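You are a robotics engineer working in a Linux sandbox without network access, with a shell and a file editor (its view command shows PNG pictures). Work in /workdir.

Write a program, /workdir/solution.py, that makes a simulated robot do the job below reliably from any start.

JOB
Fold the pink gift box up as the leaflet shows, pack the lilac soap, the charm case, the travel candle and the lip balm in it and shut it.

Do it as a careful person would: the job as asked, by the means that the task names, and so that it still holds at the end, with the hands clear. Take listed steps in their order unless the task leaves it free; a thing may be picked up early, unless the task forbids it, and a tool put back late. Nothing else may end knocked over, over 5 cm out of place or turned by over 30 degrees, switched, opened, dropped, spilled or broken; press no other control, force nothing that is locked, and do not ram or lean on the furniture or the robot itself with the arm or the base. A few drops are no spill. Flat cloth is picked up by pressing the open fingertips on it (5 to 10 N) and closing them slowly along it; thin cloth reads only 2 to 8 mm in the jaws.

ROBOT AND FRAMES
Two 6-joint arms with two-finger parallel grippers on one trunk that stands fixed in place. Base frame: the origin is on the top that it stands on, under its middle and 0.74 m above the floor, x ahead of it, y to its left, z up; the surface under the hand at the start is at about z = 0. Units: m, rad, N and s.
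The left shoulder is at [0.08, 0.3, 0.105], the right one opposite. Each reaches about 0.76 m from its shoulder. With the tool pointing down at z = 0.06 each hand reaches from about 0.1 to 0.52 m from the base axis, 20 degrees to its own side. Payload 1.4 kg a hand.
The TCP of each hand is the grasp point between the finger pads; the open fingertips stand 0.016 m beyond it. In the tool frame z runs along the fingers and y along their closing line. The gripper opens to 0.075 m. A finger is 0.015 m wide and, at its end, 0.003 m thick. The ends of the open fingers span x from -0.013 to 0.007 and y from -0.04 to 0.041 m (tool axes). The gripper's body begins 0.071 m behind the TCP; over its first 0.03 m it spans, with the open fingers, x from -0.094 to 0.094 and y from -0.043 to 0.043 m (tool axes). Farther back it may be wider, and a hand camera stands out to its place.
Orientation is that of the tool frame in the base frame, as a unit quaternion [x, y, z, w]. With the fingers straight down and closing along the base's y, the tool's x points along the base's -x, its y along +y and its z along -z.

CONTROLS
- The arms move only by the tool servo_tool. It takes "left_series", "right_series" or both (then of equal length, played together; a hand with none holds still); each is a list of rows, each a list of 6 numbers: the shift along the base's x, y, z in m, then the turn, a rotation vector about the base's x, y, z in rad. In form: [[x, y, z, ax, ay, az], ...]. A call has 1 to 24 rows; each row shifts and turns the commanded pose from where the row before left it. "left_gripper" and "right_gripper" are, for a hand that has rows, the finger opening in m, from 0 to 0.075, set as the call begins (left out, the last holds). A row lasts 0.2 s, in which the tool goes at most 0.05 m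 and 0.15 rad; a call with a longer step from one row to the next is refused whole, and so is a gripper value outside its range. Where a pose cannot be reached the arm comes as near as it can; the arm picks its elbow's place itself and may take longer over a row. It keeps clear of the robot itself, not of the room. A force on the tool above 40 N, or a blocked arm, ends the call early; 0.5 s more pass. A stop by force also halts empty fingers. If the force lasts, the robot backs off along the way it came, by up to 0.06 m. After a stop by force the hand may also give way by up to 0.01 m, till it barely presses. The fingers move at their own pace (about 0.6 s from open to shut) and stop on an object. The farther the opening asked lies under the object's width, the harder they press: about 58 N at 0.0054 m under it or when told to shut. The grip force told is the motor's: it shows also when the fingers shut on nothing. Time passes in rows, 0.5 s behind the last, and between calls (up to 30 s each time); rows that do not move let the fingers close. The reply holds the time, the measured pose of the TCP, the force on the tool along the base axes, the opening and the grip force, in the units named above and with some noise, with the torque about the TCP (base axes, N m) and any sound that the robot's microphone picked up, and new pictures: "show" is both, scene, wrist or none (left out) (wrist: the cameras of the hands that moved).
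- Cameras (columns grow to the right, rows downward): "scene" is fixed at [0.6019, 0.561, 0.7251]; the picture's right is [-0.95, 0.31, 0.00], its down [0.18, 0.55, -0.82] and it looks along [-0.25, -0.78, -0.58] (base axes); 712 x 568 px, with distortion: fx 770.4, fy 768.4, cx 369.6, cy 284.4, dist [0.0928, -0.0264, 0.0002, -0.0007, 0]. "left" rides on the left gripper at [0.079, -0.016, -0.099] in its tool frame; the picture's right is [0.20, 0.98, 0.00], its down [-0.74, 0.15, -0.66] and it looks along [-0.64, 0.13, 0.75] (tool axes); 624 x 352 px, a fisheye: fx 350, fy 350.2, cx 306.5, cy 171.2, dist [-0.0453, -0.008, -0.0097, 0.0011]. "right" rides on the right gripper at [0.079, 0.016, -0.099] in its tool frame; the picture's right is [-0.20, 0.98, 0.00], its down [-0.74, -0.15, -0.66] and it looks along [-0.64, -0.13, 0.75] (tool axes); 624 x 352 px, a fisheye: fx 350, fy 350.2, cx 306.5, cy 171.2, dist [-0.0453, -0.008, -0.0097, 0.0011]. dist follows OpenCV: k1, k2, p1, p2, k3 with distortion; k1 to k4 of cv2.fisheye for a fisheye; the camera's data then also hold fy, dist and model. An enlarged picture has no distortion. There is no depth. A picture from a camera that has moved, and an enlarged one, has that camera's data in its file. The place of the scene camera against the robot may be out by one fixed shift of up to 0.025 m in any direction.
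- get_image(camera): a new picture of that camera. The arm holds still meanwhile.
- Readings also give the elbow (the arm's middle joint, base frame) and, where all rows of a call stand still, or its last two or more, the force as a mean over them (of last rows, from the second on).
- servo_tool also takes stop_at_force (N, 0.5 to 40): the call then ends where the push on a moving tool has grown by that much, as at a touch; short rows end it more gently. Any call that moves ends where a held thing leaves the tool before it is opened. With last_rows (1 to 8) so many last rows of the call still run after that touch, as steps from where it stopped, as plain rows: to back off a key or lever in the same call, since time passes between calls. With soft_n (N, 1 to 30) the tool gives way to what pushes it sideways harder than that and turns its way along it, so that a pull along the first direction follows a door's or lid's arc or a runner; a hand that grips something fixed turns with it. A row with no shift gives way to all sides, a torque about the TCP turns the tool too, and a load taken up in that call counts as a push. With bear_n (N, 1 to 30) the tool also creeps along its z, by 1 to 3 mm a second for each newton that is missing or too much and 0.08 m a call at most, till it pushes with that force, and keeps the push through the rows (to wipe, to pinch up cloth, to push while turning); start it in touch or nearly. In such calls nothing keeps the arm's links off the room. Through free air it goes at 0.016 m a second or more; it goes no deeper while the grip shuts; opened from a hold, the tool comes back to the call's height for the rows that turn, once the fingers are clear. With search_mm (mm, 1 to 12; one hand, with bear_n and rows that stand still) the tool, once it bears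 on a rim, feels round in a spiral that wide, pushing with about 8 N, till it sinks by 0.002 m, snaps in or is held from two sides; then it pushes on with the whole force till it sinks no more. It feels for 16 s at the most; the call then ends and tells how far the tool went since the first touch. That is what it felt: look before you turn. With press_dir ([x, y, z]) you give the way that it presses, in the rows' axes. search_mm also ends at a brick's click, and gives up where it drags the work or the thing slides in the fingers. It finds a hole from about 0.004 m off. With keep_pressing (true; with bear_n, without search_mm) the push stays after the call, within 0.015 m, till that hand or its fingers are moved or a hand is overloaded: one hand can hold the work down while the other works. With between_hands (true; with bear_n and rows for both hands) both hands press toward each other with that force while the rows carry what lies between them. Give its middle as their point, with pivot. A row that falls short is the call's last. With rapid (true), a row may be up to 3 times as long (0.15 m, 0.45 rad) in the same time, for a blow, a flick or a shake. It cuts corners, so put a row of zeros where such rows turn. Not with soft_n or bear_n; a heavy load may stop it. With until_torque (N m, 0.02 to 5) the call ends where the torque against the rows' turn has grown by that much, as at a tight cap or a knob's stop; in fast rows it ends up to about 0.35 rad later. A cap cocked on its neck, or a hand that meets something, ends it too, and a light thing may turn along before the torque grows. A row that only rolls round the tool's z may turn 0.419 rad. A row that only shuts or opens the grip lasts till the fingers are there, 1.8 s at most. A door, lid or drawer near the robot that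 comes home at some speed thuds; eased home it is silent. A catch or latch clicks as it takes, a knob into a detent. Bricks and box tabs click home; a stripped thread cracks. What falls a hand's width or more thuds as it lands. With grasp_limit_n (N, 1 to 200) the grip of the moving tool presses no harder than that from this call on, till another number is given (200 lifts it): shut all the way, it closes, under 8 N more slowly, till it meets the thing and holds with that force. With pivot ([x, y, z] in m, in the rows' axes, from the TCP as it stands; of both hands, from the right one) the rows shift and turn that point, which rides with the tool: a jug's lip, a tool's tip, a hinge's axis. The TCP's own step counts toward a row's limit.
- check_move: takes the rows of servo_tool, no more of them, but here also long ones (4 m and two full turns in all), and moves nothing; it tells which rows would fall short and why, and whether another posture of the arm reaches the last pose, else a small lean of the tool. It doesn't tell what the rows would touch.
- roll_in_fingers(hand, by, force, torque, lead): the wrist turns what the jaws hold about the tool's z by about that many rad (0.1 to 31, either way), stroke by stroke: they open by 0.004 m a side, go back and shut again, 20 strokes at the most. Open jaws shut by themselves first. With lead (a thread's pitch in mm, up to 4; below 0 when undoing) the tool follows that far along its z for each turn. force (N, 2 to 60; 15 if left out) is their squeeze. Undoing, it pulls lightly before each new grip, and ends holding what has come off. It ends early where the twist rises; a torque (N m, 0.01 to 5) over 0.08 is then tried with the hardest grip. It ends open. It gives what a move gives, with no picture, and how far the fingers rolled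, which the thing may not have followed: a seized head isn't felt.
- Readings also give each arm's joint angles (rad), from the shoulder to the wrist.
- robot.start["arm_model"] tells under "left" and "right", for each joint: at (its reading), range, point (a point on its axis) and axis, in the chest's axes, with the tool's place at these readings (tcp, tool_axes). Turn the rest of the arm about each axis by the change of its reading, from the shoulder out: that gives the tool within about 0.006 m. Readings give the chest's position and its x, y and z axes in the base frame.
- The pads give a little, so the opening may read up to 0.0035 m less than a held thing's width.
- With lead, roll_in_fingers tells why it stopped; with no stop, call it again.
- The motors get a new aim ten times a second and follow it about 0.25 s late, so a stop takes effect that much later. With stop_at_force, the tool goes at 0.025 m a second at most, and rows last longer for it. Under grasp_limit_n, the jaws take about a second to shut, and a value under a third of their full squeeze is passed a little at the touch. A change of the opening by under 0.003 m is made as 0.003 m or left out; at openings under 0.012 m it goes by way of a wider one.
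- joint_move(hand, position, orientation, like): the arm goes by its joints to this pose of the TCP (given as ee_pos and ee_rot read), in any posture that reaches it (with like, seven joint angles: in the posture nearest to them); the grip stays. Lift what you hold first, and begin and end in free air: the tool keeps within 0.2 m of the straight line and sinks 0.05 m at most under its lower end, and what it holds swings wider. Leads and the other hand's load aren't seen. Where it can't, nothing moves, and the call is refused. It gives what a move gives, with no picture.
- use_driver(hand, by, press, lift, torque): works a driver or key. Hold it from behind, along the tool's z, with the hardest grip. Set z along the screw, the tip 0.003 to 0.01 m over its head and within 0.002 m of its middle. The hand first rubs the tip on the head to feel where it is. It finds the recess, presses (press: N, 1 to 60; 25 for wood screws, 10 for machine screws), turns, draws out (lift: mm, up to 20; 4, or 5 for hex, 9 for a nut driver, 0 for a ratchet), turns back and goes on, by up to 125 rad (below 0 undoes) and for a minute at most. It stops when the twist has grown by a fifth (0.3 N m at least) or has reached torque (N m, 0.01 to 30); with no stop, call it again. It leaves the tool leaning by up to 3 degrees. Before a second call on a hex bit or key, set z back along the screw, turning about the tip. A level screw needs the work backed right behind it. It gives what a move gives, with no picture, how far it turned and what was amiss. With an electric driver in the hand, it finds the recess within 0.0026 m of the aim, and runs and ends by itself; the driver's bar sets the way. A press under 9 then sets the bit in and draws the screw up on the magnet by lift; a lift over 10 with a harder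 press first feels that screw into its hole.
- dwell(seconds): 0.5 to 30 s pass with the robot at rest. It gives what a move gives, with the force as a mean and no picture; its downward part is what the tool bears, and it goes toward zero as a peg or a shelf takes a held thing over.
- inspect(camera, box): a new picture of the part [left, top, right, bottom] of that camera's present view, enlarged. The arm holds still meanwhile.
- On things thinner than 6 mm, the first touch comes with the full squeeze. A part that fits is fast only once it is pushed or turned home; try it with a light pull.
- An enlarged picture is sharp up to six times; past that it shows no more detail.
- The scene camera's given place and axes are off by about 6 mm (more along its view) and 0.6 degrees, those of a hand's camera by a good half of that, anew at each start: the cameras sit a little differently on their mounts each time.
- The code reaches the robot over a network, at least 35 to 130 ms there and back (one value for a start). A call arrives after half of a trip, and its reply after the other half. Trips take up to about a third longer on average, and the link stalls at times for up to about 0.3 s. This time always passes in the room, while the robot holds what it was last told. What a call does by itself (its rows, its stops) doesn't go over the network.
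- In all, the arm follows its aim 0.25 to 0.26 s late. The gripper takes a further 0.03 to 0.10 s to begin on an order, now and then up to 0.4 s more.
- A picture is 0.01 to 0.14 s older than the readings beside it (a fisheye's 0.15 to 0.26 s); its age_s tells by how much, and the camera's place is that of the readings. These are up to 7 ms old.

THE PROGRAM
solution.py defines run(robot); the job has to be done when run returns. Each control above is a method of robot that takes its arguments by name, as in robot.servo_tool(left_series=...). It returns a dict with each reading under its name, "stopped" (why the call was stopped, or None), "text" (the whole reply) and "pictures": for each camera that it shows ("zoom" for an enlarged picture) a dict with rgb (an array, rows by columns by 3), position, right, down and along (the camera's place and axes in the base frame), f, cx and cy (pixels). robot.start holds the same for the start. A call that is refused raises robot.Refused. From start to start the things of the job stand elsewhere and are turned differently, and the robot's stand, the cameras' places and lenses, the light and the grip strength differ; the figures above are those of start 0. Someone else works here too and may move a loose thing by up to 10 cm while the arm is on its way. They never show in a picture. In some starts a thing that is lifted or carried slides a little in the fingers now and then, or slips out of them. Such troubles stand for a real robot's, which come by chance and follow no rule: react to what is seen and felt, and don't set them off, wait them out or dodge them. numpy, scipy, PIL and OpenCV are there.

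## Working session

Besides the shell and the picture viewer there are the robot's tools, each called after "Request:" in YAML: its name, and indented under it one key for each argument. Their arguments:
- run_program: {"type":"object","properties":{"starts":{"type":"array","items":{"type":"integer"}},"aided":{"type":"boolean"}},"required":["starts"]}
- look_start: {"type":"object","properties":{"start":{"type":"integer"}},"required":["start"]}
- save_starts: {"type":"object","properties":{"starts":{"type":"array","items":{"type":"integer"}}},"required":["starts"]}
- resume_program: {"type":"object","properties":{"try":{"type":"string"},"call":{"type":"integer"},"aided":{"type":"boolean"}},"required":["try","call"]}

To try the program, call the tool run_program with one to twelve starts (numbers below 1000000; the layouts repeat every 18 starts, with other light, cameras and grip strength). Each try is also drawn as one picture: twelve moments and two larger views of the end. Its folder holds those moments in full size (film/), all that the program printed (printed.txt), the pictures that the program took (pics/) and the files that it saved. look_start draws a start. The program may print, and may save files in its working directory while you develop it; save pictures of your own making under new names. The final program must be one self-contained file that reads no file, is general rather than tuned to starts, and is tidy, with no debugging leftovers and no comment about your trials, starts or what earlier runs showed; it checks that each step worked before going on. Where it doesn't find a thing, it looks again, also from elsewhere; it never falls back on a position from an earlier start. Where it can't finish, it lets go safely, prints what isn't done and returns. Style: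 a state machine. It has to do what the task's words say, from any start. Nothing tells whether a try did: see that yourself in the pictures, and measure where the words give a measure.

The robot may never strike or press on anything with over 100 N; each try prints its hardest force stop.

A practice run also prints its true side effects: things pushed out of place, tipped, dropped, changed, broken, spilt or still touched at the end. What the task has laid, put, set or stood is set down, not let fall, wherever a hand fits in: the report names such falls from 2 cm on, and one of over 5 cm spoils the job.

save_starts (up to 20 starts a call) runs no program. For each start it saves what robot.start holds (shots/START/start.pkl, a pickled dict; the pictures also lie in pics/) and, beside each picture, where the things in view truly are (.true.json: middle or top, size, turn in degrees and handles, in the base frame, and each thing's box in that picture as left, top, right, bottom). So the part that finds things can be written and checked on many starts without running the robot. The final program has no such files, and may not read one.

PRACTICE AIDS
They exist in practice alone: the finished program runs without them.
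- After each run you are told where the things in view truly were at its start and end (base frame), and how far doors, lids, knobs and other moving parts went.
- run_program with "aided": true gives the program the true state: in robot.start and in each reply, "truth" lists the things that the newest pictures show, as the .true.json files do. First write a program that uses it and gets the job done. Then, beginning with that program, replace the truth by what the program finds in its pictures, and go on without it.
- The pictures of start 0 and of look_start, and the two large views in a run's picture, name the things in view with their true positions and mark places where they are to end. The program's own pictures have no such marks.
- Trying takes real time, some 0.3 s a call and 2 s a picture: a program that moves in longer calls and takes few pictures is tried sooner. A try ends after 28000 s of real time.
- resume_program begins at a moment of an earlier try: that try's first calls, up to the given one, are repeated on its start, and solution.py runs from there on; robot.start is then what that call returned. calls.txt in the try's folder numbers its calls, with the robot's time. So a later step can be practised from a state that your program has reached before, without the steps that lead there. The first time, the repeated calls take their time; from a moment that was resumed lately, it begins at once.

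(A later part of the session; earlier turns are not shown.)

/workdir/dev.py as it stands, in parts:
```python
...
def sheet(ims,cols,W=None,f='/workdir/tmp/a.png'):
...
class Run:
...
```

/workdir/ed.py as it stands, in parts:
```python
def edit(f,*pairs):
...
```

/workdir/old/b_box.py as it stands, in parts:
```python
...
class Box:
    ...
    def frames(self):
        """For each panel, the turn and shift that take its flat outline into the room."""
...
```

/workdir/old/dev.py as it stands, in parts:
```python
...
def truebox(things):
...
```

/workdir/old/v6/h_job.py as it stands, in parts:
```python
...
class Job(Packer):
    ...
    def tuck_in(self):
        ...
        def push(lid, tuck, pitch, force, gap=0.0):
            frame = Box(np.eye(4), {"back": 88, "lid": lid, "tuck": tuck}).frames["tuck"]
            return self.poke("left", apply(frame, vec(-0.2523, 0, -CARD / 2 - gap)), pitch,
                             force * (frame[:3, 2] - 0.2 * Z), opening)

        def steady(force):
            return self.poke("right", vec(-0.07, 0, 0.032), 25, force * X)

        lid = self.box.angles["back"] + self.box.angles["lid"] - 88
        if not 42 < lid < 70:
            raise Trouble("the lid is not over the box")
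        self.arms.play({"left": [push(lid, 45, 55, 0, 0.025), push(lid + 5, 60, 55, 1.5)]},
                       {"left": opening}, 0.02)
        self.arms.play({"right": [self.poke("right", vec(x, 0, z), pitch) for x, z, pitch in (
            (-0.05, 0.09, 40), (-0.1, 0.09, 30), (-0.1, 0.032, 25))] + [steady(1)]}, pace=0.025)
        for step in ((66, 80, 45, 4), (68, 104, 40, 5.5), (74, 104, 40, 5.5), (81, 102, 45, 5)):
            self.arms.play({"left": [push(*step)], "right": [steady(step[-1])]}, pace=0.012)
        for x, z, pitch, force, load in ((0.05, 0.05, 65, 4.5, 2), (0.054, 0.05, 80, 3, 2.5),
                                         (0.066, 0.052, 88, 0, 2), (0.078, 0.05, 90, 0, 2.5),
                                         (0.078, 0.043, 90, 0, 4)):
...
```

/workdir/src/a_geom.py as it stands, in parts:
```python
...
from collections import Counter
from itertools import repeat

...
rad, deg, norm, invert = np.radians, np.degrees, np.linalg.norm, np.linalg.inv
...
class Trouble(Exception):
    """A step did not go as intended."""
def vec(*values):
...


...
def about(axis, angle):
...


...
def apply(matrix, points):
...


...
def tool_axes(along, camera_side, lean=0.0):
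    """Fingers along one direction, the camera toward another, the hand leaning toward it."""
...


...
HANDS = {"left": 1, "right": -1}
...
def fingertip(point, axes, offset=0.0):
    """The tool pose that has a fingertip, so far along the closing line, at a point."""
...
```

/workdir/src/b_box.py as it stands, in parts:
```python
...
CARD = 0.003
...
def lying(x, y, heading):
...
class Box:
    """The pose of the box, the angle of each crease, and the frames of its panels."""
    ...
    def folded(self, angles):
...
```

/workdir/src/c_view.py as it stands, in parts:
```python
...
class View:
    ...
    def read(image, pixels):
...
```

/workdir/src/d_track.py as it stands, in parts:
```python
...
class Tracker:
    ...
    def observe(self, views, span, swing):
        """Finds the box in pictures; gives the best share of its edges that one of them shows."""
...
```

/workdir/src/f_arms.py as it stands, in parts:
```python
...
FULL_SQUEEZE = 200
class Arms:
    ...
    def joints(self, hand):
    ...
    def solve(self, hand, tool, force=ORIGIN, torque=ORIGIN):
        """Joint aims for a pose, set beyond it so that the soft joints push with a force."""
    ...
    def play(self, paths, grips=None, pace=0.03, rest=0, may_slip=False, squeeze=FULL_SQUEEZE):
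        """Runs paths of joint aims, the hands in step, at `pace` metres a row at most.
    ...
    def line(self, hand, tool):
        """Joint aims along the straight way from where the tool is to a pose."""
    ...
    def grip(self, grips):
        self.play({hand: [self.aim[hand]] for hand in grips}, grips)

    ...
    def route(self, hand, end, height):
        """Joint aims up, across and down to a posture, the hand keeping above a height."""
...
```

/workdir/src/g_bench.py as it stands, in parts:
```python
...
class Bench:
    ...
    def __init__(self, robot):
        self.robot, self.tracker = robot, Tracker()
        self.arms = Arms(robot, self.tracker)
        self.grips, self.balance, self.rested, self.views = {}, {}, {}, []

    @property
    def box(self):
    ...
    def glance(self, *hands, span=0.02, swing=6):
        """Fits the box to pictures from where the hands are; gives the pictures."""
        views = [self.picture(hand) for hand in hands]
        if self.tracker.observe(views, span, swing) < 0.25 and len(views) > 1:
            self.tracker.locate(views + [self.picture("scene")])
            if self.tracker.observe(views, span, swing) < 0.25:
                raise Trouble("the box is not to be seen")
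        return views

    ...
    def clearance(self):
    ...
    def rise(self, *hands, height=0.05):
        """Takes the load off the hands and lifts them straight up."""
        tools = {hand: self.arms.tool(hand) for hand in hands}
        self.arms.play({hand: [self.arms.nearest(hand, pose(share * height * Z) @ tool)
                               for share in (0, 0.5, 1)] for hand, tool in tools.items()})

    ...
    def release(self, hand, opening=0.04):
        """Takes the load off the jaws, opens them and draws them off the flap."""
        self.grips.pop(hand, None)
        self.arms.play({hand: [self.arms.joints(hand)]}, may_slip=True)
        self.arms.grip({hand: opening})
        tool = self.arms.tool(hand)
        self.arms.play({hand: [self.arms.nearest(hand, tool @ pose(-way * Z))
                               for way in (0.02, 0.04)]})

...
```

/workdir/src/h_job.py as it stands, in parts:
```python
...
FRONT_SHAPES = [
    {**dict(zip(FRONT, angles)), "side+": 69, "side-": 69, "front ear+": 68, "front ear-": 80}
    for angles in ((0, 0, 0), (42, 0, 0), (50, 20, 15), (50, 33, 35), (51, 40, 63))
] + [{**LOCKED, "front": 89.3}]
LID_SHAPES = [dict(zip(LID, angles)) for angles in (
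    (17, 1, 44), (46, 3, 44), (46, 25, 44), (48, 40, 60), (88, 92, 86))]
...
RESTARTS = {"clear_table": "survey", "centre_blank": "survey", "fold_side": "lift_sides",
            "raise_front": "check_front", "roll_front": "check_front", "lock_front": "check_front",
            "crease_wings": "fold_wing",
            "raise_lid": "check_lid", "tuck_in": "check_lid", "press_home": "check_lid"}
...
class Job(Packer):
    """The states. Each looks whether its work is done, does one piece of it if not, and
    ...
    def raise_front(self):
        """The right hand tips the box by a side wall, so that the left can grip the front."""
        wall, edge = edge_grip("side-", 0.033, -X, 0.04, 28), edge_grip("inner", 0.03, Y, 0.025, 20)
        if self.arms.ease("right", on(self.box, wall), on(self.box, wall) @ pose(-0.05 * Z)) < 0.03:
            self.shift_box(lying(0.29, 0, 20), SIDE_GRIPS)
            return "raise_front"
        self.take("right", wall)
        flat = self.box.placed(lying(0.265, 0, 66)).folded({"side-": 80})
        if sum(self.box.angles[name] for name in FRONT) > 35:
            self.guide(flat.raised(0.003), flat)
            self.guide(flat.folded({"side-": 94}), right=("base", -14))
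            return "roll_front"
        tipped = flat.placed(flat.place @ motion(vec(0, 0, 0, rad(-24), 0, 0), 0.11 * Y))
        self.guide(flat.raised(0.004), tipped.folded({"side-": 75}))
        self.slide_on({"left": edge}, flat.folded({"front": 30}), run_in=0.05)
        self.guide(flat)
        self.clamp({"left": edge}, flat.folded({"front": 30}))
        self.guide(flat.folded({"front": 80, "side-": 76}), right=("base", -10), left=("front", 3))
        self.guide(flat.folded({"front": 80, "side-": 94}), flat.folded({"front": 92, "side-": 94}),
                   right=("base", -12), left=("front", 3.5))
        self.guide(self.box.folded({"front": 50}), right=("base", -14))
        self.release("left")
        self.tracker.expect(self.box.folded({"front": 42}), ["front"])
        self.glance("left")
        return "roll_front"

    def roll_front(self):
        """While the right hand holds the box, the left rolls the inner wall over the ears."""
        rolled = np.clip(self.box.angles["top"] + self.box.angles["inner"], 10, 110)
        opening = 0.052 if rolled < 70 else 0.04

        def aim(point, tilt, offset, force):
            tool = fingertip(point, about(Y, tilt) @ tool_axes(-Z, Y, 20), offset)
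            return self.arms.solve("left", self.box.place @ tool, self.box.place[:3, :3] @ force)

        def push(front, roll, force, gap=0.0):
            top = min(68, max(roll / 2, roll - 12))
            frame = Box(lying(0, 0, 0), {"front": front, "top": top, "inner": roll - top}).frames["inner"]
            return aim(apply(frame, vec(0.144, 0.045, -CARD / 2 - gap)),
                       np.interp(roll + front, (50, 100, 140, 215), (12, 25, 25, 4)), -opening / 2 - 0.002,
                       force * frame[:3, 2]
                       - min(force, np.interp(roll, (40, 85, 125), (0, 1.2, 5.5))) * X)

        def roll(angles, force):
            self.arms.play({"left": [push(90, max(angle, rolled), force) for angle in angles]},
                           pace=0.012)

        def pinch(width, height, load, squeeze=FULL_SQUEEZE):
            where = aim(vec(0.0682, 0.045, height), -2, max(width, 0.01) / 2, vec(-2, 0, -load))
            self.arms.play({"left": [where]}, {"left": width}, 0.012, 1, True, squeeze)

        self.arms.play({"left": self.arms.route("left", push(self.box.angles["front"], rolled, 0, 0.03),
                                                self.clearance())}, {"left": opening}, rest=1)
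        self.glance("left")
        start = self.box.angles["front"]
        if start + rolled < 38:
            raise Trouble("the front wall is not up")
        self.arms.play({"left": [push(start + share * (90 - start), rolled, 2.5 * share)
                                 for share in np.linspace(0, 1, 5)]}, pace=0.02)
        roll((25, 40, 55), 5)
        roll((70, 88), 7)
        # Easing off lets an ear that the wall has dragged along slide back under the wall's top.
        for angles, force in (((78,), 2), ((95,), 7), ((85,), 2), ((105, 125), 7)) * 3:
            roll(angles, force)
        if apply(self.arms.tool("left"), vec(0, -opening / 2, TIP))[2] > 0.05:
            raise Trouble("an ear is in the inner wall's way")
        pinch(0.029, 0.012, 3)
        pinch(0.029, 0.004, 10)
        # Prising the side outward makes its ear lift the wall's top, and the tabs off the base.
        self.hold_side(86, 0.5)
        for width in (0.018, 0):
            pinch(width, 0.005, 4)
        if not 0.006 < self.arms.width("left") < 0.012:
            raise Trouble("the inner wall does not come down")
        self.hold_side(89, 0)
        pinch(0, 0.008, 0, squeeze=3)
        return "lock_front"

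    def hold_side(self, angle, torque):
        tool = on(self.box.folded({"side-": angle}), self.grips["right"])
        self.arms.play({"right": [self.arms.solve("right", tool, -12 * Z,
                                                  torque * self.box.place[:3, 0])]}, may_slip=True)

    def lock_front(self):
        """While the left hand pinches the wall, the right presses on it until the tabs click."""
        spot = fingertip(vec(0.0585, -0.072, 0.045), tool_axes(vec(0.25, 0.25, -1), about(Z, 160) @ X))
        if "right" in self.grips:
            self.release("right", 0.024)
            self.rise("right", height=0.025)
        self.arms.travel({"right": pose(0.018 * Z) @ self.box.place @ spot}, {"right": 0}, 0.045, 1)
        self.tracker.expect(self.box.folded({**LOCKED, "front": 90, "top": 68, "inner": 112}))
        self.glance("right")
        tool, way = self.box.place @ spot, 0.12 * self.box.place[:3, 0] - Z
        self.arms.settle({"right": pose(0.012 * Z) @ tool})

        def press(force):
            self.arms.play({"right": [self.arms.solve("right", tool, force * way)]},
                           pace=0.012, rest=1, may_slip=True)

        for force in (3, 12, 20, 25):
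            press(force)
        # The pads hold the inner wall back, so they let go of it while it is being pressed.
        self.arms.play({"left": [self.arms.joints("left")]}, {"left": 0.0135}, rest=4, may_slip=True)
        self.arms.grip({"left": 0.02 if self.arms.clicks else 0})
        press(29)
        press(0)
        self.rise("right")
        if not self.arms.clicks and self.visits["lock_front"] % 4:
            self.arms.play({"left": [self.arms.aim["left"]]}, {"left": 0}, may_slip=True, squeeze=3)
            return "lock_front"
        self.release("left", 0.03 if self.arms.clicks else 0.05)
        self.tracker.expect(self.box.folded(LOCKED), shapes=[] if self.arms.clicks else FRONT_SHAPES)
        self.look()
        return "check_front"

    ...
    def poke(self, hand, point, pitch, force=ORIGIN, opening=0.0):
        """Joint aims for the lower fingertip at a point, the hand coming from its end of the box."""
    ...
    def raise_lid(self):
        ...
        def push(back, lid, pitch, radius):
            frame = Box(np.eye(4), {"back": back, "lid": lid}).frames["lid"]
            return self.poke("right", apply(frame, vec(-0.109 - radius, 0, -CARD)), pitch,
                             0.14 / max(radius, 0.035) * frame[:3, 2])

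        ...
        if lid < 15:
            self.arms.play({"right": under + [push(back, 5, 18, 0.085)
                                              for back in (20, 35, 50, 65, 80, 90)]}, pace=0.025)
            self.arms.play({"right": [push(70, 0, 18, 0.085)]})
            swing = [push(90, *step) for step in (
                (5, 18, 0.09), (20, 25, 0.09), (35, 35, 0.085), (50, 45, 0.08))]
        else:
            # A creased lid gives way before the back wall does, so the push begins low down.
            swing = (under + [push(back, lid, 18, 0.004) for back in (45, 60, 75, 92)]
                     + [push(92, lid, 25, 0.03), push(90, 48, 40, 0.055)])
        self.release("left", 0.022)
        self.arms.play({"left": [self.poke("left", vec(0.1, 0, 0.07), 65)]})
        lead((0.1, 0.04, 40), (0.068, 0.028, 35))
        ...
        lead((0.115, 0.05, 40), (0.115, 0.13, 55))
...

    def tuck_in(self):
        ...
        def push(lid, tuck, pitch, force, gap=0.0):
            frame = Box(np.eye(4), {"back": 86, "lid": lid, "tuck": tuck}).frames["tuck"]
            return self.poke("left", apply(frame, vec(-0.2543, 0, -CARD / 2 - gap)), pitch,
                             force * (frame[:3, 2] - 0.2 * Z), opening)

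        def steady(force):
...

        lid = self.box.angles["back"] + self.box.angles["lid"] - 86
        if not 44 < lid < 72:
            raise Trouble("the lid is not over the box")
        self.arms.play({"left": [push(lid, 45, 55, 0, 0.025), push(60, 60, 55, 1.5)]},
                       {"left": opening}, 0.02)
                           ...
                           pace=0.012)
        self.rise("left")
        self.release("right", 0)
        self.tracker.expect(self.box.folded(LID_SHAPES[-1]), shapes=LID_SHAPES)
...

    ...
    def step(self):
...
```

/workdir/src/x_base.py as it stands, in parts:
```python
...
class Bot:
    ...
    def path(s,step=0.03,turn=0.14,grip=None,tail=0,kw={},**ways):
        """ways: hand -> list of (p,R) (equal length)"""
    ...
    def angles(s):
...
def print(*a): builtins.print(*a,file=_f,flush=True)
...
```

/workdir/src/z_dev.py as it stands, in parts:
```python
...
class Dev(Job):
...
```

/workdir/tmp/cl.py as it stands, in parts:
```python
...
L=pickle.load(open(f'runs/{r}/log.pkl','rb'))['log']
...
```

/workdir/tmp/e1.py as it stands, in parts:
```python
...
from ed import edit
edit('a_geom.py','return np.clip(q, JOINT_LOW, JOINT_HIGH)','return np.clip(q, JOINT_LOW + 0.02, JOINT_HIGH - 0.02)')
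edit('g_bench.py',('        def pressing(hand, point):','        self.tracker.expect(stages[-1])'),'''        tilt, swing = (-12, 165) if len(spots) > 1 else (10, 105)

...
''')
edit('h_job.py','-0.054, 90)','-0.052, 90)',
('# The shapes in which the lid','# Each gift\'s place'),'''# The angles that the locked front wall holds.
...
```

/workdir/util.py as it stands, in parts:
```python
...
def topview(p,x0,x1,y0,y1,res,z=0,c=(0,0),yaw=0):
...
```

```bash
cd /workdir && cat tmp/k14.py; python3 tmp/k14.py 072_start66 | cut -c1-200; python3 tmp/tk.py 072_start{37,44,52,47,33,60,68,57}
```

```text
exec(open('/workdir/dev.py').read())
for r in sys.argv[1:]:
    R=Run(r); b=None; seen=False; print(r)
    for n,name,k,x in R.L['log']:
        if x.get('truth'): b=truebox(x['truth'],b)
        w=[f for f,_ in x['where']]
        if 'raise_lid' in w:
            seen=True
            if name!="servo_tool" or "take" in w or "release" in w or n<int(os.environ.get("A",0)): continue
            S=pickle.loads([s for m,s in R.L['snaps'] if m<n][-1]); t=Tracker(); t.errors=S['errors']; m=[m for m,s in R.L['snaps'] if m<n][-1]; off=R.true(m).place@invert(Box(*S['box']).place)
            h='left' if 'left_series' in k else 'right'
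            T=invert(b.place)@off@t.tool(h,inverse(h,pose(x[h+'_ee_pos'],Rotation.from_quat(x[h+'_ee_rot']).as_matrix())))
            print(n,h[0],w[-2][:7],(apply(T,TIP*Z)*1e3).round().astype(int).tolist(),np.round(b.place[:3,:3].T@x[h+'_wrist_force']).astype(int).tolist(),boxstr(b))
        elif seen and n>int(os.environ.get("N",0)): break
072_start66
495 l guide [64, 2, 21] [-1, 4, 2] (285,90,2) h95 ba=17 tu=44 be+86 w+90 be-87 w-90
496 r pose_ar [-158, -13, 224] [-1, -1, 1] (285,90,2) h95 ba=17 tu=44 be+86 w+90 be-87 w-90
498 r raise_l [-283, 1, 10] [-2, -1, 1] (285,90,2) h95 ba=17 tu=44 be+86 w+90 be-87 w-90
499 r raise_l [-66, 7, 121] [-2, 1, 0] (285,90,2) h95 ba=86 li=8 tu=44 be+86 w+90 be-87 w-90
500 r raise_l [-109, 3, 118] [1, -3, -1] (286,90,2) h95 ba=68 li=5 tu=44 be+86 w+90 be-87 w-90
504 l raise_l [95, 5, 71] [-1, -2, 1] (285,95,2) h95 ba=66 li=5 tu=44 be+86 w+90 be-87 w-89
505 l lead [67, 0, 29] [1, 0, 0] (286,92,2) h95 ba=67 li=5 tu=44 be+86 w+90 be-87 w-89
506 r raise_l [-1, 4, 89] [-2, 1, 0] (285,92,2) h95 ba=91 li=56 tu=44 be+86 w+90 be-87 w-89
507 l lead [114, 9, 126] [0, 0, -1] (285,92,2) h95 ba=91 li=56 tu=44 be+90 w+90 be-87 w-89
072_start37 trk 91/55/45 true 91/56/43: 88/62/52 r17 n-6,  84/74/65 r16 n-5, 84/72/102 r14 n-3, 84/72/106 r14 n-3, 85/77/109 r14 n-2, 85/80/106 r24 n-3, 86/80/113 r24 n-2,  
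072_start44 trk 91/52/44 true 91/53/42: 87/60/57 r21 n-3,  89/66/75 r20 n-2, 89/62/110 r20 n-1, 89/63/112 r20 n-1, 90/58/66 r28 n29, 90/62/58 r23 n35, 78/59/69 r29 n39,   48/72/91 r45 n36, 47/72/92 r47 n37,
072_start52 trk 91/52/46 true 91/53/43: 89/58/56 r20 n-2,  84/71/66 r20 n-2, 84/68/96 r20 n-0, 84/70/101 r20 n-0, 85/75/105 r21 n-0, 86/81/94 r20 n-1, 86/84/93 r20 n-0,   86/87/90 r5 n-7, 87/92/88 r1 n-11,
072_start47 trk 87/57/40 true 91/52/42: 87/60/58 r21 n-6,  84/72/72 r19 n-5, 84/70/105 r18 n-4, 84/69/108 r18 n-4, 84/74/114 r17 n-3, 85/76/108 r30 n-4, 86/80/118 r24 n-2,   88/89/90 r-1 n-15, 88/91/88 r-2 n-16,
072_start33 trk 91/55/41 true 91/56/43: 87/61/53 r17 n-3,  84/74/64 r15 n-2, 84/71/92 r14 n-1, 84/72/96 r15 n-1, 85/77/101 r15 n-1, 86/83/99 r15 n-1, 86/86/92 r14 n-1,   87/89/89 r3 n-13, 87/92/88 r1 n-14,
072_start60 trk 91/53/46 true 91/54/43: 88/59/55 r19 n-3,  84/71/66 r19 n-2, 84/70/101 r19 n-2, 84/70/104 r18 n-2, 85/76/106 r18 n-2, 86/83/98 r18 n-2, 86/85/97 r18 n-1,   87/88/90 r4 n-14, 87/93/87 r1 n-17,
072_start68 trk 91/53/43 true 91/53/43: 87/60/57 r20 n-4,  86/70/74 r19 n-3, 86/67/108 r18 n-2, 86/67/110 r18 n-2, 86/74/110 r18 n-2, 86/79/106 r26 n-2, 86/76/119 r29 n-1,   90/79/106 r9 n-4, 90/83/101 r7 n-4,
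072_start57 trk 92/54/43 true 91/56/43: 88/61/53 r17 n-3,  84/74/63 r16 n-3, 84/72/92 r15 n-1, 84/72/94 r15 n-1, 85/77/98 r16 n-2, 86/84/94 r15 n-1, 86/84/91 r15 n-2,   86/88/90 r4 n-10, 87/91/88 r1 n-12,
```

```bash
cd /workdir; python3 tmp/tk.py 071_start{39,41,43,45,49,5,47} 070_start6; for s in 37 44; do ./out 072 $s . | sed -n '/== tuck_in/,$p'; done; N=600 A=519 python3 tmp/k14.py 072_start66 | cut -c1-120 | head -16; N=700 A=560 python3 tmp/k14.py 072_start44 | cut -c1-120 | tail -7;  python3 tmp/tk.py 072_start44:580
```

```text
071_start39 trk 91/53/42 true 91/54/43: 87/63/58 r21 n-6,  84/74/65 r20 n-6, 84/74/92 r18 n-4, 85/77/95 r18 n-4, 86/82/98 r17 n-3, 86/84/98 r17 n-3, 86/86/91 r9 n-4,   87/90/88 r1 n-13,
071_start41 trk 90/56/40 true 91/55/43: 86/66/57 r20 n-4,  84/74/65 r19 n-4, 84/74/91 r18 n-3, 85/78/95 r18 n-3, 86/83/95 r18 n-3, 86/85/95 r17 n-3, 86/86/91 r11 n-3,   87/91/88 r1 n-14,
071_start43 trk 92/53/45 true 91/54/43: 87/64/56 r20 n-3,  84/75/66 r19 n-3, 85/74/93 r18 n-3, 85/78/97 r18 n-2, 86/83/99 r18 n-2, 86/85/98 r17 n-2, 86/86/90 r10 n-2,   87/91/88 r1 n-11,
071_start45 trk 90/53/41 true 91/53/43: 88/59/59 r23 n-2,  84/72/68 r22 n-2, 84/72/94 r21 n-1, 85/75/97 r21 n-2, 86/81/99 r21 n-2, 86/83/100 r21 n-1, 86/85/91 r13 n-2,   87/92/88 r3 n-16,
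071_start49 trk 91/52/42 true 91/52/43: 88/58/61 r24 n-0,  84/71/71 r25 n-1, 84/70/94 r25 n-1, 84/74/97 r25 n-1, 85/79/97 r25 n-1, 86/81/100 r24 n-0, 86/84/91 r14 n-1,   87/90/89 r4 n-8,
071_start5 trk 91/58/42 true 91/58/43: 85/70/54 r19 n-4,  84/74/65 r18 n-4, 84/74/96 r16 n-3, 85/78/99 r16 n-3, 86/84/99 r16 n-3, 86/85/99 r15 n-3, 86/86/90 r10 n-3,   87/91/88 r1 n-14,
071_start47 trk 92/51/52 true 91/55/42: 83/70/52 r14 n-4,  85/78/64 r13 n-4, 85/79/78 r12 n-2, 85/79/78 r13 n-2, 85/79/80 r13 n-1, 85/79/80 r13 n-1, 85/79/77 r17 n-2,   89/87/28 r13 n-5,
070_start6 trk 91/53/43 true 91/54/42: 85/66/57 r20 n-5,  85/74/68 r19 n-5, 85/74/95 r17 n-4, 86/77/100 r17 n-3, 86/83/99 r17 n-3, 86/85/99 r16 n-2, 86/86/90 r7 n-2,   87/92/88 r-1 n-13,
== tuck_in 514 t855 (273,79,2) h93 ba=91 li=56 tu=43 be+90 w+89 be-88 w-89
== recover 524 t868 (273,77,2) h93 ba=88 li=88 tu=90 be+90 w+89 be-89 w-89
!! TROUBLE stopped in row 2 (left hand): the held thing left the tool; the commanded pose is now the measured one ['tuck_in', 'tuck_in', 'play']
   524  (273,77,2) h93 ba=88 li=88 tu=90 be+90 w+89 be-89 w-89 | w 40.0 0.0 F [-1, 1, 0] [-1, -2, 0]
  . look 531 lr q0.81 +6 +8 +1.1
== check_lid 531 t877 (273,77,2) h93 ba=87 li=89 tu=90 be+89 w+89 be-89 w-89
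== press_home 531 t877 (273,77,2) h93 ba=87 li=89 tu=90 be+89 w+89 be-89 w-89
  . look 540 lr q0.83 +5 +10 +1.2
== check_lid 540 t896 (273,77,2) h93 ba=87 li=93 tu=85 be+89 w+89 be-89 w-89
== END done 540 t896 (273,77,2) h93 ba=87 li=93 tu=85 be+89 w+89 be-89 w-89
== tuck_in 557 t948 (281,90,2) h94 ba=91 li=53 tu=42 be+90 w+89 be-88 w-90
== recover 570 t966 (293,112,2) h89 ba=62 li=49 tu=59 be+87 w+88 be-88 w-90
!! TROUBLE stopped in row 6 (left hand): the held thing left the tool; the commanded pose is now the measured one ['tuck_in', 'tuck_in', 'rise', 'play']
   570  (293,112,2) h89 ba=62 li=49 tu=59 be+87 w+88 be-88 w-90 | w 39.2 0.0 F [-1, 0, -2] [0, 0, -1]
  . look 576 lr q0.54 -3 +1 +0.4 to 86/76
== check_lid 576 t975 (293,112,2) h89 ba=50 li=39 tu=59 be+86 w+88 be-88 w-90
== raise_lid 576 t975 (293,112,2) h89 ba=50 li=39 tu=59 be+86 w+88 be-88 w-90
  . look 583 r q0.69 -4 -2 +0.6 to 86/76 in 94/104
  . look 592 l q0.94 -3 -1 -0.1 to 86/74 in 94/104
== tuck_in 592 t1013 (286,101,2) h94 ba=90 li=57 tu=59 be+90 w+88 be-90 w-90
  . look 612 lr q0.87 -4 -0 +0.4 to 86/74 in 94/104
== check_lid 612 t1039 (287,102,2) h94 ba=88 li=92 tu=88 be+89 w+88 be-89 w-90
== press_home 612 t1039 (287,102,2) h94 ba=88 li=92 tu=88 be+89 w+88 be-89 w-90
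  . look 621 lr q0.91 -4 +1 +0.3 to 86/75 in 94/104 tu 100/88
== check_lid 621 t1060 (287,102,2) h94 ba=88 li=92 tu=88 be+89 w+88 be-89 w-90
== END done 621 t1060 (287,102,2) h94 ba=88 li=92 tu=88 be+89 w+88 be-89 w-90
072_start66
524 l guide [63, 0, 19] [0, 2, 2] (285,90,2) h94 ba=48 li=37 tu=48 be+87 w+90 be-87 w-89
525 r pose_ar [-162, -19, 224] [-1, -1, 0] (285,90,2) h94 ba=48 li=36 tu=48 be+87 w+90 be-87 w-89
527 r raise_l [-281, 0, 9] [-1, -1, 0] (285,90,2) h94 ba=48 li=36 tu=48 be+87 w+90 be-87 w-89
531 l raise_l [101, 4, 69] [0, -3, -1] (285,90,2) h94 ba=48 li=36 tu=48 be+87 w+90 be-87 w-89
532 l lead [71, 2, 29] [1, 0, 2] (285,90,2) h94 ba=48 li=36 tu=48 be+87 w+90 be-87 w-89
533 r raise_l [-66, -1, 45] [-15, -1, 5] (285,100,2) h92 ba=92 li=35 tu=48 be+112 w+90 be-112 w-89
534 l lead [48, -1, 127] [0, 2, -1] (272,156,2) h94 ba=66 li=36 tu=48 be+87 w+90 be-87 w-89
561 l guide [65, 1, 20] [5, 1, 3] (283,100,2) h95 ba=44 li=29 tu=40 be+87 w+90 be-87 w-89
562 r pose_ar [-166, -12, 223] [-1, -1, 1] (283,100,2) h95 ba=44 li=29 tu=40 be+87 w+90 be-87 w-89
564 r raise_l [-280, 2, 8] [-1, 0, 1] (283,99,2) h95 ba=44 li=29 tu=40 be+87 w+90 be-87 w-89
568 l raise_l [62, 1, 29] [0, -1, 1] (275,150,22) h97 nose+18 roll-0 to=55 ba=44 li=29 tu=40 be+86 w+90 be-87 w-89
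569 l lead [38, 0, 46] [2, 1, 5] (278,124,2) h95 to=42 in=57 ba=44 li=29 tu=40 fe+123 be+86 w+90 fe-132 be-87 w-89
570 r raise_l [-37, 6, 71] [-2, 1, 2] (278,124,2) h94 to=42 in=57 ba=91 li=47 tu=40 fe+122 be+95 w+90 fe-132 be-95 w-89
571 l lead [87, 1, 128] [0, 1, -1] (278,127,2) h95 fr=52 to=46 in=64 ba=89 li=48 tu=40 fe+122 be+93 w+90 fe-132 be-94 w-
581 l guide [60, 2, 21] [4, 0, 2] (285,98,2) h94 ba=49 li=39 tu=59 be+86 w+88 be-88 w-90
582 r pose_ar [-168, -13, 229] [0, -2, 1] (285,98,2) h94 ba=49 li=39 tu=59 be+86 w+88 be-88 w-90
584 r raise_l [-283, -3, 11] [-1, 0, 1] (285,98,2) h94 ba=49 li=39 tu=59 be+86 w+88 be-88 w-90
588 l raise_l [97, 0, 70] [-2, -1, 2] (285,98,2) h94 ba=49 li=39 tu=59 be+86 w+88 be-88 w-90
589 l lead [69, -2, 28] [1, -1, 1] (285,98,2) h94 ba=49 li=39 tu=59 be+86 w+88 be-88 w-90
590 r raise_l [-16, 4, 77] [-2, 1, 0] (286,101,2) h94 ba=91 li=57 tu=59 be+86 w+88 be-88 w-90
591 l lead [110, 4, 127] [-1, 1, -2] (286,101,2) h94 ba=90 li=57 tu=59 be+90 w+88 be-90 w-90
072_start44 trk 91/57/59 true 90/57/59: 90/57/59 r17 n-3,  86/68/78 r19 n-2, 86/66/109 r18 n-1, 86/67/110 r18 n-1, 86/74/112 r19 n-1, 87/78/104 r25 n-1, 87/77/116 r27 n-0,   88/87/91 r2 n-10, 89/91/89 r-1 n-13,
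```

```bash
cd /workdir && python3 tmp/cl.py 072_start66 564 568 | cut -c1-200; python3 tmp/cl.py 072_start66 500 504| cut -c1-200; python3 - <<'EOF'
exec(open('/workdir/dev.py').read())
for d in sorted(glob.glob('/workdir/runs/07[12]_*')):
    R=Run(d.split('/')[-1]); b=None; out=[]; last=None
    for n,name,k,x in R.L['log']:
        p=b
        if x.get('truth'): b=truebox(x['truth'],b)
        w=[f for f,_ in x['where']]
        if 'raise_lid' in w and 'left_series' in k:
            if last=='release' and 'release' not in w:
                out.append('n%d z0=%.0f dz%s move %.0f top %.0f->%.0f'%(n,z*1e3,np.cumsum(np.array(k['left_series'])[:,2]*1e3).round().astype(int).tolist(),norm(b.centre-p.centre)*1e3,p.angles['top'],b.angles['top']))
            last='release' if 'release' in w else None; z=x['left_ee_pos'][2]
    print(d[-10:],out)
EOF
```

```text
564 953.2 raise_lid  r rows22 g=0.0 p[306, -199, 19] w0.0 gf40 F[0, -1, 1]  
565 954.0 raise_lid/release  l rows1 g=None p[275, 160, 40] w8.6 gf51 F[0, 0, 1]  
566 955.0 raise_lid/release/grip  l rows1 g=0.022 p[275, 157, 40] w21.7 gf1 F[1, 0, 2]  
567 955.9 raise_lid/release  l rows2 g=None p[263, 157, 74] w22.0 gf2 F[1, 1, -3]  
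568 957.4 raise_lid  l rows4 g=None p[268, 204, 85] w22.3 gf3 F[1, 0, 1]  
500 836.3 raise_lid  r rows2 g=None p[281, -36, 136] w0.0 gf26 F[2, 2, -1]  
501 837.1 raise_lid/release  l rows1 g=None p[271, 151, 42] w8.6 gf51 F[-1, 1, -1]  
502 838.1 raise_lid/release/grip  l rows1 g=0.022 p[271, 150, 42] w21.7 gf0 F[1, 0, 0]  
503 839.1 raise_lid/release  l rows2 g=None p[257, 151, 78] w21.7 gf0 F[0, 1, -1]  
504 840.5 raise_lid  l rows4 g=None p[268, 196, 89] w21.7 gf0 F[2, -1, 1]  
71_start37 []
71_start39 ['n838 z0=73 dz[0, 3, 9] move 0 top 78->78']
71_start41 ['n527 z0=75 dz[0, 3, 8] move 0 top 78->78']
71_start43 ['n477 z0=67 dz[0, 2, 6, 11] move 0 top 88->88']
71_start44 []
71_start45 ['n642 z0=74 dz[2, 5, 9, 14] move 0 top 82->82']
71_start47 ['n470 z0=71 dz[1, 4, 10] move 0 top 83->83', 'n510 z0=67 dz[2, 7, 14] move 0 top 80->80', 'n547 z0=64 dz[4, 9, 17] move 0 top 79->79', 'n573 z0=67 dz[2, 6, 14] move 0 top 78->78', 'n598 z0=95 dz[-7, -12, -15, -16] move 0 top 78->78']
71_start49 ['n559 z0=77 dz[0, 2, 5, 9] move 0 top 82->82']
071_start5 ['n532 z0=72 dz[1, 4, 10] move 0 top 86->86']
71_start52 []
72_start33 ['n615 z0=71 dz[1, 5, 12] move 0 top 80->80']
72_start37 ['n510 z0=68 dz[1, 4, 8, 13] move 0 top 78->78']
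72_start44 ['n553 z0=70 dz[0, 2, 5, 9] move 0 top 76->76', 'n588 z0=74 dz[-1, -1, 2, 6] move 0 top 75->75']
72_start47 ['n507 z0=72 dz[1, 4, 10] move 0 top 83->83']
72_start52 ['n584 z0=71 dz[0, 2, 5, 10] move 0 top 88->88']
72_start54 []
72_start57 ['n577 z0=72 dz[0, 2, 6, 10] move 0 top 82->82']
72_start60 ['n528 z0=69 dz[1, 3, 7, 12] move 1 top 88->88']
72_start64 []
72_start66 ['n504 z0=78 dz[-1, 0, 3, 6] move 0 top 77->77', 'n531 z0=73 dz[0, 2, 5, 9] move 0 top 75->75', 'n568 z0=74 dz[0, 1, 4, 8] move 41 top 60->55']
72_start68 ['n564 z0=74 dz[0, 1, 4, 8] move 0 top 84->84']
72_start71 []
```

```bash
cd /workdir && ./out 072 44 . | sed -n '/== pack/,/== raise_lid/p' | cut -c1-110 | grep -v "look" | head -40; ./out 072 68 . | grep -B3 -A2 'TROUBLE' | cut -c1-170;  ./out 072 66 . | grep -B4 -A6 'soap is not' | cut -c1-170
```

```text
== pack 405 t685 (154,-4,2) h174 ba=18 tu=42 be+85 w+89 be-88 w-90
== pack 420 t712 (273,83,2) h94 ba=18 tu=42 be+85 w+89 be-88 w-90
  . gifts lilac [5, 0] charm [-1, 3] trave [5, 1] lip b [3, -2]
  . pick r 12 level 3
  . put lilac [-2, -3] [0.22 0.07] [ 1. -0.]
== pack 447 t758 (273,83,2) h94 ba=18 tu=42 be+85 w+89 be-88 w-90
  . gifts lilac [-1, -3] charm [-1, 3] trave [5, 1] lip b [3, -2]
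== recover 453 t770 (272,83,2) h94 ba=18 tu=42 be+85 w+89 be-88 w-90
!! TROUBLE the fingers do not get down beside the charm case ['pack', 'carry', 'carry', 'pick', 'pick']
   453  (272,83,2) h94 ba=18 tu=42 be+85 w+89 be-88 w-90 | w 74.8 65.5 F [-2, 0, -1] [0, -1, 0]
== pack 459 t778 (273,83,2) h94 ba=18 tu=42 be+85 w+89 be-88 w-90
  . gifts lilac [-3, -2] charm [6, 1] trave [5, 1] lip b [3, -2]
  . pick r 26 level 7
  . put charm [-1, 2] [0.32 0.1 ] [0. 3.]
== pack 485 t820 (273,83,2) h94 ba=18 tu=42 be+85 w+89 be-88 w-90
  . gifts lilac [0, -4] charm [-3, -1] trave [5, 1] lip b [3, -2]
  . pick r 12 level 5
  . put trave [-2, 2] [0.28 0.04] [-6.  1.]
== pack 512 t866 (273,83,2) h94 ba=18 tu=42 be+85 w+89 be-88 w-90
  . gifts lilac [0, -4] charm [-4, -1] trave [-4, -2] lip b [3, -2]
  . pick r 26 level 6
  . put lip b [3, 0] [0.27 0.1 ] [-2.  6.]
== pack 538 t911 (273,83,2) h94 ba=18 tu=42 be+85 w+89 be-88 w-90
  . gifts lilac [0, -3] charm [-3, -1] trave [-3, -2] lip b [-4, -2]
== raise_lid 538 t911 (273,83,2) h94 ba=18 tu=42 be+85 w+89 be-88 w-90
  . gifts lilac [10, -1] charm [20, 0] trave [17, 5] lip b [17, 2]
  >> 410 each, approached as far as the arm can: row 1 (row 1: the arm would meet the robot's body; short by 0.011 m and 0.0 rad)
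== recover 410 t672 (264,84,2) h94 ba=17 tu=43 be+84 w+89 be-86 w-89
!! TROUBLE an arm fell short of its path ['pack', 'carry', 'carry', 'pick', 'pick', 'lower', 'play']
   410  (264,84,2) h94 ba=17 tu=43 be+84 w+89 be-86 w-89 | w 74.4 65.7 F [-2, 1, -1] [1, -1, 1]
  . look 416 lr q0.73 +6 +2 +1.2
--
  . gifts lilac [10, -1] charm [7, 4] trave [17, 5] lip b [17, 2]
  . pick r 12 level 2
== recover 478 t772 (264,84,2) h94 ba=17 tu=43 be+84 w+89 be-86 w-89
!! TROUBLE stopped in row 5 (right hand): the held thing left the tool; the commanded pose is now the measured one ['pack', 'carry', 'carry', 'ferry', 'play']
   478  (264,84,2) h94 ba=17 tu=43 be+84 w+89 be-86 w-89 | w 74.4 0.0 F [-2, 0, -1] [-1, -1, -2]
  . look 484 lr q0.70 +6 +2 +1.2
  . gifts lilac [-4, -3] charm [-6, -5] trave [-1, -4] lip b [-3, -3]
== clear_table 16 t23 (247,280,2) h26 
  . pick l 40 level 2
== recover 40 t58 (247,280,2) h26 
!! TROUBLE the lilac soap is not where it was put ['clear_table', 'park', 'carry', 'carry']
   40  (247,280,2) h26  | w 75.0 75.0 F [0, 1, 0] [-1, 0, 0]
== survey 43 t60 (247,280,2) h26 
  . look 46 s q0.71 +2 -3 -0.4
  . look 47 l q0.79 -1 -5 -0.3
  . look 49 l q0.77 -1 -4 -0.3
  . look 51 l q0.69 -2 -4 -0.3
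```

```bash
cd /workdir && cat > tmp/e2.py <<'EOF'
import sys; sys.path.insert(0,'/workdir')
from ed import edit
edit('a_geom.py','from itertools import repeat','from contextlib import suppress\nfrom itertools import repeat')
edit('f_arms.py','self.play({hand: [self.aim[hand]] for hand in grips}, grips)','self.play({hand: [self.aim[hand]] for hand in grips}, grips, may_slip=True)')
edit('g_bench.py','for share in (0, 0.5, 1)] for hand, tool in tools.items()})','for share in (0, 0.5, 1)] for hand, tool in tools.items()},\n                       may_slip=True)',
'for way in (0.02, 0.04)]})','for way in (0.02, 0.04)]}, may_slip=True)',
'''        if self.tracker.observe(views, span, swing) < 0.25 and len(views) > 1:
''','''        self.box_seen = self.tracker.observe(views, span, swing) > 0.25
        if not self.box_seen and len(views) > 1:
''',
'''self.views = {}, {}, {}, []
''','''self.views = {}, {}, {}, []
        self.box_seen = False
''')
edit('h_job.py',
'''"raise_front": "check_front", "roll_front": "check_front", "lock_front": "check_front",
''','''"raise_front": "check_front", "roll_front": "check_front", "scoop_front": "check_front",
            "pinch_front": "check_front", "lock_front": "check_front",
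''',
'''right=("base", -14))
            return "roll_front"
''','''right=("base", -14))
            return "roll_front" if self.box.angles["inner"] < 25 else "scoop_front"
''',
('    def roll_front(self):','        def push(front, roll'),'''    def straddle(self, point, tilt, offset, force):
        """Joint aims for one left fingertip at a point, the jaws open across the front wall."""
        tool = fingertip(point, about(Y, tilt) @ tool_axes(-Z, Y, 20), offset)
        return self.arms.solve("left", self.box.place @ tool, self.box.place[:3, :3] @ force)

    def roll_front(self):
        """While the right hand holds the box, the left rolls the inner wall over the ears."""
        rolled, opening = max(10, self.box.angles["top"] + self.box.angles["inner"]), 0.052

''',
('            return aim(apply(frame, vec(0.144','        def roll(angles'),'''            return self.straddle(
                apply(frame, vec(0.144, 0.045, -CARD / 2 - gap)),
                np.interp(roll + front, (50, 100, 140, 215), (12, 25, 25, 4)), -opening / 2 - 0.002,
                force * frame[:3, 2] - min(force, np.interp(roll, (40, 85, 125), (0, 1.2, 5.5))) * X)

''',
('        def pinch(width, height','        self.arms.play({"left": self.arms.route("left", push('),'',
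'''            raise Trouble("an ear is in the inner wall's way")
''','''            raise Trouble("an ear is in the inner wall's way")
        return "pinch_front"

    def scoop_front(self):
        """Takes up a front that was rolled and has sprung open: one finger lifts it from behind."""
        def push(front, tilt, opening, force, gap=0.0):
            frame = Box(lying(0, 0, 0), {"front": front}).frames["front"]
            return self.straddle(apply(frame, vec(0.097, 0.045, -CARD / 2)) + gap * X, tilt,
                                 opening / 2, force * frame[:3, 2])

        self.arms.play({"left": self.arms.route("left", push(45, 50, 0.07, 0, 0.04),
                                                self.clearance())}, {"left": 0.07})
        self.arms.play({"left": [push(front, 50, 0.07, (front - 45) / 7)
                                 for front in (45, 60, 75, 90)]}, pace=0.015)
        self.arms.play({"left": [push(90, 50, 0.04, 6.5)]}, {"left": 0.04}, may_slip=True)
        for tilt in (35, 15, -5):
            self.arms.play({"left": [push(90, tilt, 0.04, 6.5)]}, pace=0.012, may_slip=True)
        return "pinch_front"

    def pinch_front(self):
        """The left jaws squeeze the inner wall down against the front wall."""
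        def pinch(width, height, load, squeeze=FULL_SQUEEZE):
            aim = self.straddle(vec(0.0682, 0.045, height), -2, max(width, 0.01) / 2,
                                vec(-2, 0, -load))
            self.arms.play({"left": [aim]}, {"left": width}, 0.012, 1, True, squeeze)

''',
'vec(0.0585, -0.072, 0.045)','vec(0.0545, -0.072, 0.045)',
('        for force in (3, 12, 20, 25):','        self.rise("right")\n        if not self.arms.clicks and'),'''        # Should the finger skid off the wall, the left hand keeps its hold for the next press.
        with suppress(Trouble):
            for force in (3, 12, 20, 25):
                press(force)
            # The pads hold the inner wall back, so they let go of it while it is being pressed.
            self.arms.play({"left": [self.arms.joints("left")]}, {"left": 0.0135}, rest=4,
                           may_slip=True)
            self.arms.grip({"left": 0.02 if self.arms.clicks else 0})
            press(29)
            press(0)
''',
'''                           pace=0.012, rest=1, may_slip=True)

        # Should''','''                           pace=0.012, rest=1, may_slip=True)
            if (self.arms.tool("right") - tool)[2, 3] < -0.018:
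                raise Trouble("the finger is not on the wall")

        # Should''',
'''        self.rise("right")
        if not self.arms.clicks and''','''        self.rise("right", height=0.06)
        if not self.arms.clicks and''',
'0.14 / max(radius, 0.035)','0.14 / max(radius, 0.04)',
('            swing = (under + [push(back, lid, 18, 0.004)','        self.release("left", 0.022)'),'''            swing = under + [push(*step) for step in (
                (45, lid, 18, 0.024), (60, lid + 5, 18, 0.022), (75, lid + 10, 25, 0.022),
                (88, 50, 35, 0.022), (88, 52, 42, 0.055))]
''',
'''{"back": 86, "lid": lid, "tuck": tuck}).frames["tuck"]
            return self.poke("left", apply(frame, vec(-0.2543,''','''{"back": 88, "lid": lid, "tuck": tuck}).frames["tuck"]
            return self.poke("left", apply(frame, vec(-0.2533,''',
'self.box.angles["lid"] - 86\n        if not 44 < lid < 72:','self.box.angles["lid"] - 88\n        if not (self.box_seen and 42 < lid < 70):',
'push(60, 60, 55, 1.5)','push(lid + 5, 60, 55, 1.5)',
('        lag = 0\n','        self.rise("left")\n        self.release("right", 0)'),'''        steps = [(push(*step), step[-1]) for step in (
            (66, 80, 45, 4), (68, 104, 40, 5.7), (74, 104, 40, 5.7), (81, 102, 45, 5))]
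        steps += [(self.poke("left", vec(x, 0, z), pitch, vec(-force, 0, -load), opening), force)
                  for x, z, pitch, force, load in (
                      (0.05, 0.05, 65, 4.5, 2), (0.054, 0.05, 80, 3, 2.5), (0.066, 0.052, 88, 0, 2),
                      (0.078, 0.05, 90, 0, 2.5), (0.078, 0.043, 90, 0, 4))]
        for aim, force in steps:
            self.arms.play({"left": [aim], "right": [steady(max(1, force))]}, pace=0.012,
                           may_slip=True)
''')
EOF
python3 tmp/e2.py
cat > tmp/x_scoop.py <<'EOF'

_cf=Job.check_front
def cf(s):
    if s.visits['check_front']==1: s.tracker.box=s.box.folded(FRONT_SHAPES[4])
    return _cf(s)
Dev.check_front=cf
_rl=Job.raise_lid
def rl(s):
    s.tracker.box=s.box.folded(LID_SHAPES[3]); return _rl(s)
Dev.raise_lid=rl
EOF
./mkdev extra=tmp/x_scoop.py && for i in 1 2 3; do SEED=$i python3 dry.py 10 0.38 | grep -E "scoop|warn|!!|END"; done
cat > tmp/n1.py <<'EOF'
exec(open('/workdir/dev.py').read())
from util import *
ims=[]
for s in (2,4):
    p=load(s)['pictures']['scene']; print(s,np.round(p['position'],2),{h:np.round(load(s)[h+'_ee_pos'],3) for h in HANDS},{h:np.round(load(s)[h+'_joint angles'],2) for h in HANDS}); im=topview(p,-0.3,0.9,-0.8,0.8,0.002)
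    for x in np.arange(-.2,.9,.1): cv2.line(im,(0,int((0.9-x)/.002)),(800,int((0.9-x)/.002)),(0,0,0) if abs(x)>.01 else (0,0,255),1)
    for y in np.arange(-.7,.8,.1): cv2.line(im,(int((0.8-y)/.002),0),(int((0.8-y)/.002),600),(0,0,0) if abs(y)>.01 else (0,0,255),1)
    ims.append(im)
sheet(ims,2)
EOF
python3 tmp/n1.py
```

```text
   warn ['pinch_front', 'pinch'] {('body', 'body'): 0.016}
   warn ['pinch_front', 'pinch'] {('body', 'body'): 0.017}
   warn ['pinch_front', 'pinch'] {('body', 'body'): 0.023}
   warn ['lock_front', 'release'] {('body', 'body'): 0.023}
   warn ['lock_front', 'release', 'grip'] {('body', 'body'): 0.023}
== scoop_front 238 t450 (210,-174,2) h-16 
   warn ['scoop_front'] {('body', 'body'): 0.021}
   warn ['pinch_front', 'pinch'] {('body', 'body'): 0.014}
   warn ['pack', 'cc', 'carry', 'carry', 'pick', 'pick', '<lambda>', 'lower'] {('right', 'room'): 0.001}
!! TROUBLE the lid is not over the box ['tuck_in']
== END recover 504 t998 (210,-174,2) h-16 
== scoop_front 238 t449 (210,-174,2) h-16 
   warn ['scoop_front'] {('body', 'body'): 0.024}
   warn ['pinch_front', 'pinch'] {('body', 'body'): 0.023}
   warn ['pack', 'cc', 'carry', 'carry', 'pick', 'pick', '<lambda>', 'lower'] {('right', 'room'): 0.0}
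!! TROUBLE the lid is not over the box ['tuck_in']
== END recover 502 t987 (210,-174,2) h-16 
   warn ['roll_front', 'roll'] {('body', 'body'): 0.023}
   warn ['pinch_front', 'pinch'] {('body', 'body'): 0.002}
   warn ['pinch_front', 'pinch'] {('body', 'body'): 0.003}
   warn ['pinch_front', 'hold_side'] {('body', 'body'): 0.018}
   warn ['pinch_front', 'pinch'] {('body', 'body'): 0.019}
   warn ['pinch_front', 'pinch'] {('body', 'body'): 0.02}
   warn ['pinch_front', 'hold_side'] {('body', 'body'): 0.016}
   warn ['pinch_front', 'pinch'] {('body', 'body'): 0.012}
   warn ['lock_front', 'release'] {('body', 'body'): 0.012}
   warn ['lock_front', 'release', 'grip'] {('body', 'body'): 0.012}
   warn ['lock_front', 'release'] {('body', 'body'): 0.015}
   warn ['lock_front', 'rise'] {('body', 'body'): 0.024}
   warn ['lock_front', 'travel'] {('body', 'body'): 0.023}
   warn ['lock_front', 'settle'] {('body', 'body'): 0.02}
   warn ['lock_front', 'press'] {('body', 'body'): 0.017, ('body', 'cam'): 0.021}
   warn ['lock_front', 'press'] {('body', 'body'): 0.018, ('body', 'cam'): 0.02}
   warn ['lock_front', 'rise'] {('body', 'body'): 0.021, ('body', 'cam'): 0.022}
== scoop_front 238 t455 (210,-174,2) h-16 
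   warn ['scoop_front'] {('body', 'body'): 0.015, ('body', 'motor'): 0.015, ('body', 'wrist'): 0.018}
   warn ['pinch_front', 'pinch'] {('body', 'motor'): 0.019, ('body', 'body'): 0.001}
   warn ['pack', 'cc', 'carry', 'carry', 'pick', 'pick', '<lambda>', 'lower'] {('right', 'room'): -0.001}
   warn ['pack', 'cc', 'carry', 'carry', 'pick', 'pick', 'move'] {('right', 'room'): 0.004}
   warn ['pack', 'cc', 'carry', 'carry', 'pick', 'pick', 'grip'] {('right', 'room'): 0.004}
   warn ['rl', 'raise_lid'] {('low', 'right'): -0.021}
!! TROUBLE the lid is not over the box ['tuck_in']
== END recover 504 t1004 (210,-174,2) h-16 
2 [0.51 0.78 0.9 ] {'left': array([0.162, 0.541, 0.127]), 'right': array([ 0.387, -0.222,  0.125])} {'left': array([-1.03,  0.03,  0.  ,  1.79,  1.31,  1.57, -1.02]), 'right': array([0.21, 0.44, 0.  , 1.29, 1.43, 1.58, 0.22])}
4 [ 0.26 -1.58  1.28] {'left': array([0.302, 0.242, 0.183]), 'right': array([ 0.397, -0.295,  0.119])} {'left': array([ 0.17, -0.38,  0.  ,  1.94,  1.06,  1.52,  0.18]), 'right': array([0.01, 0.46, 0.  , 1.28, 1.43, 1.56, 0.01])}
```

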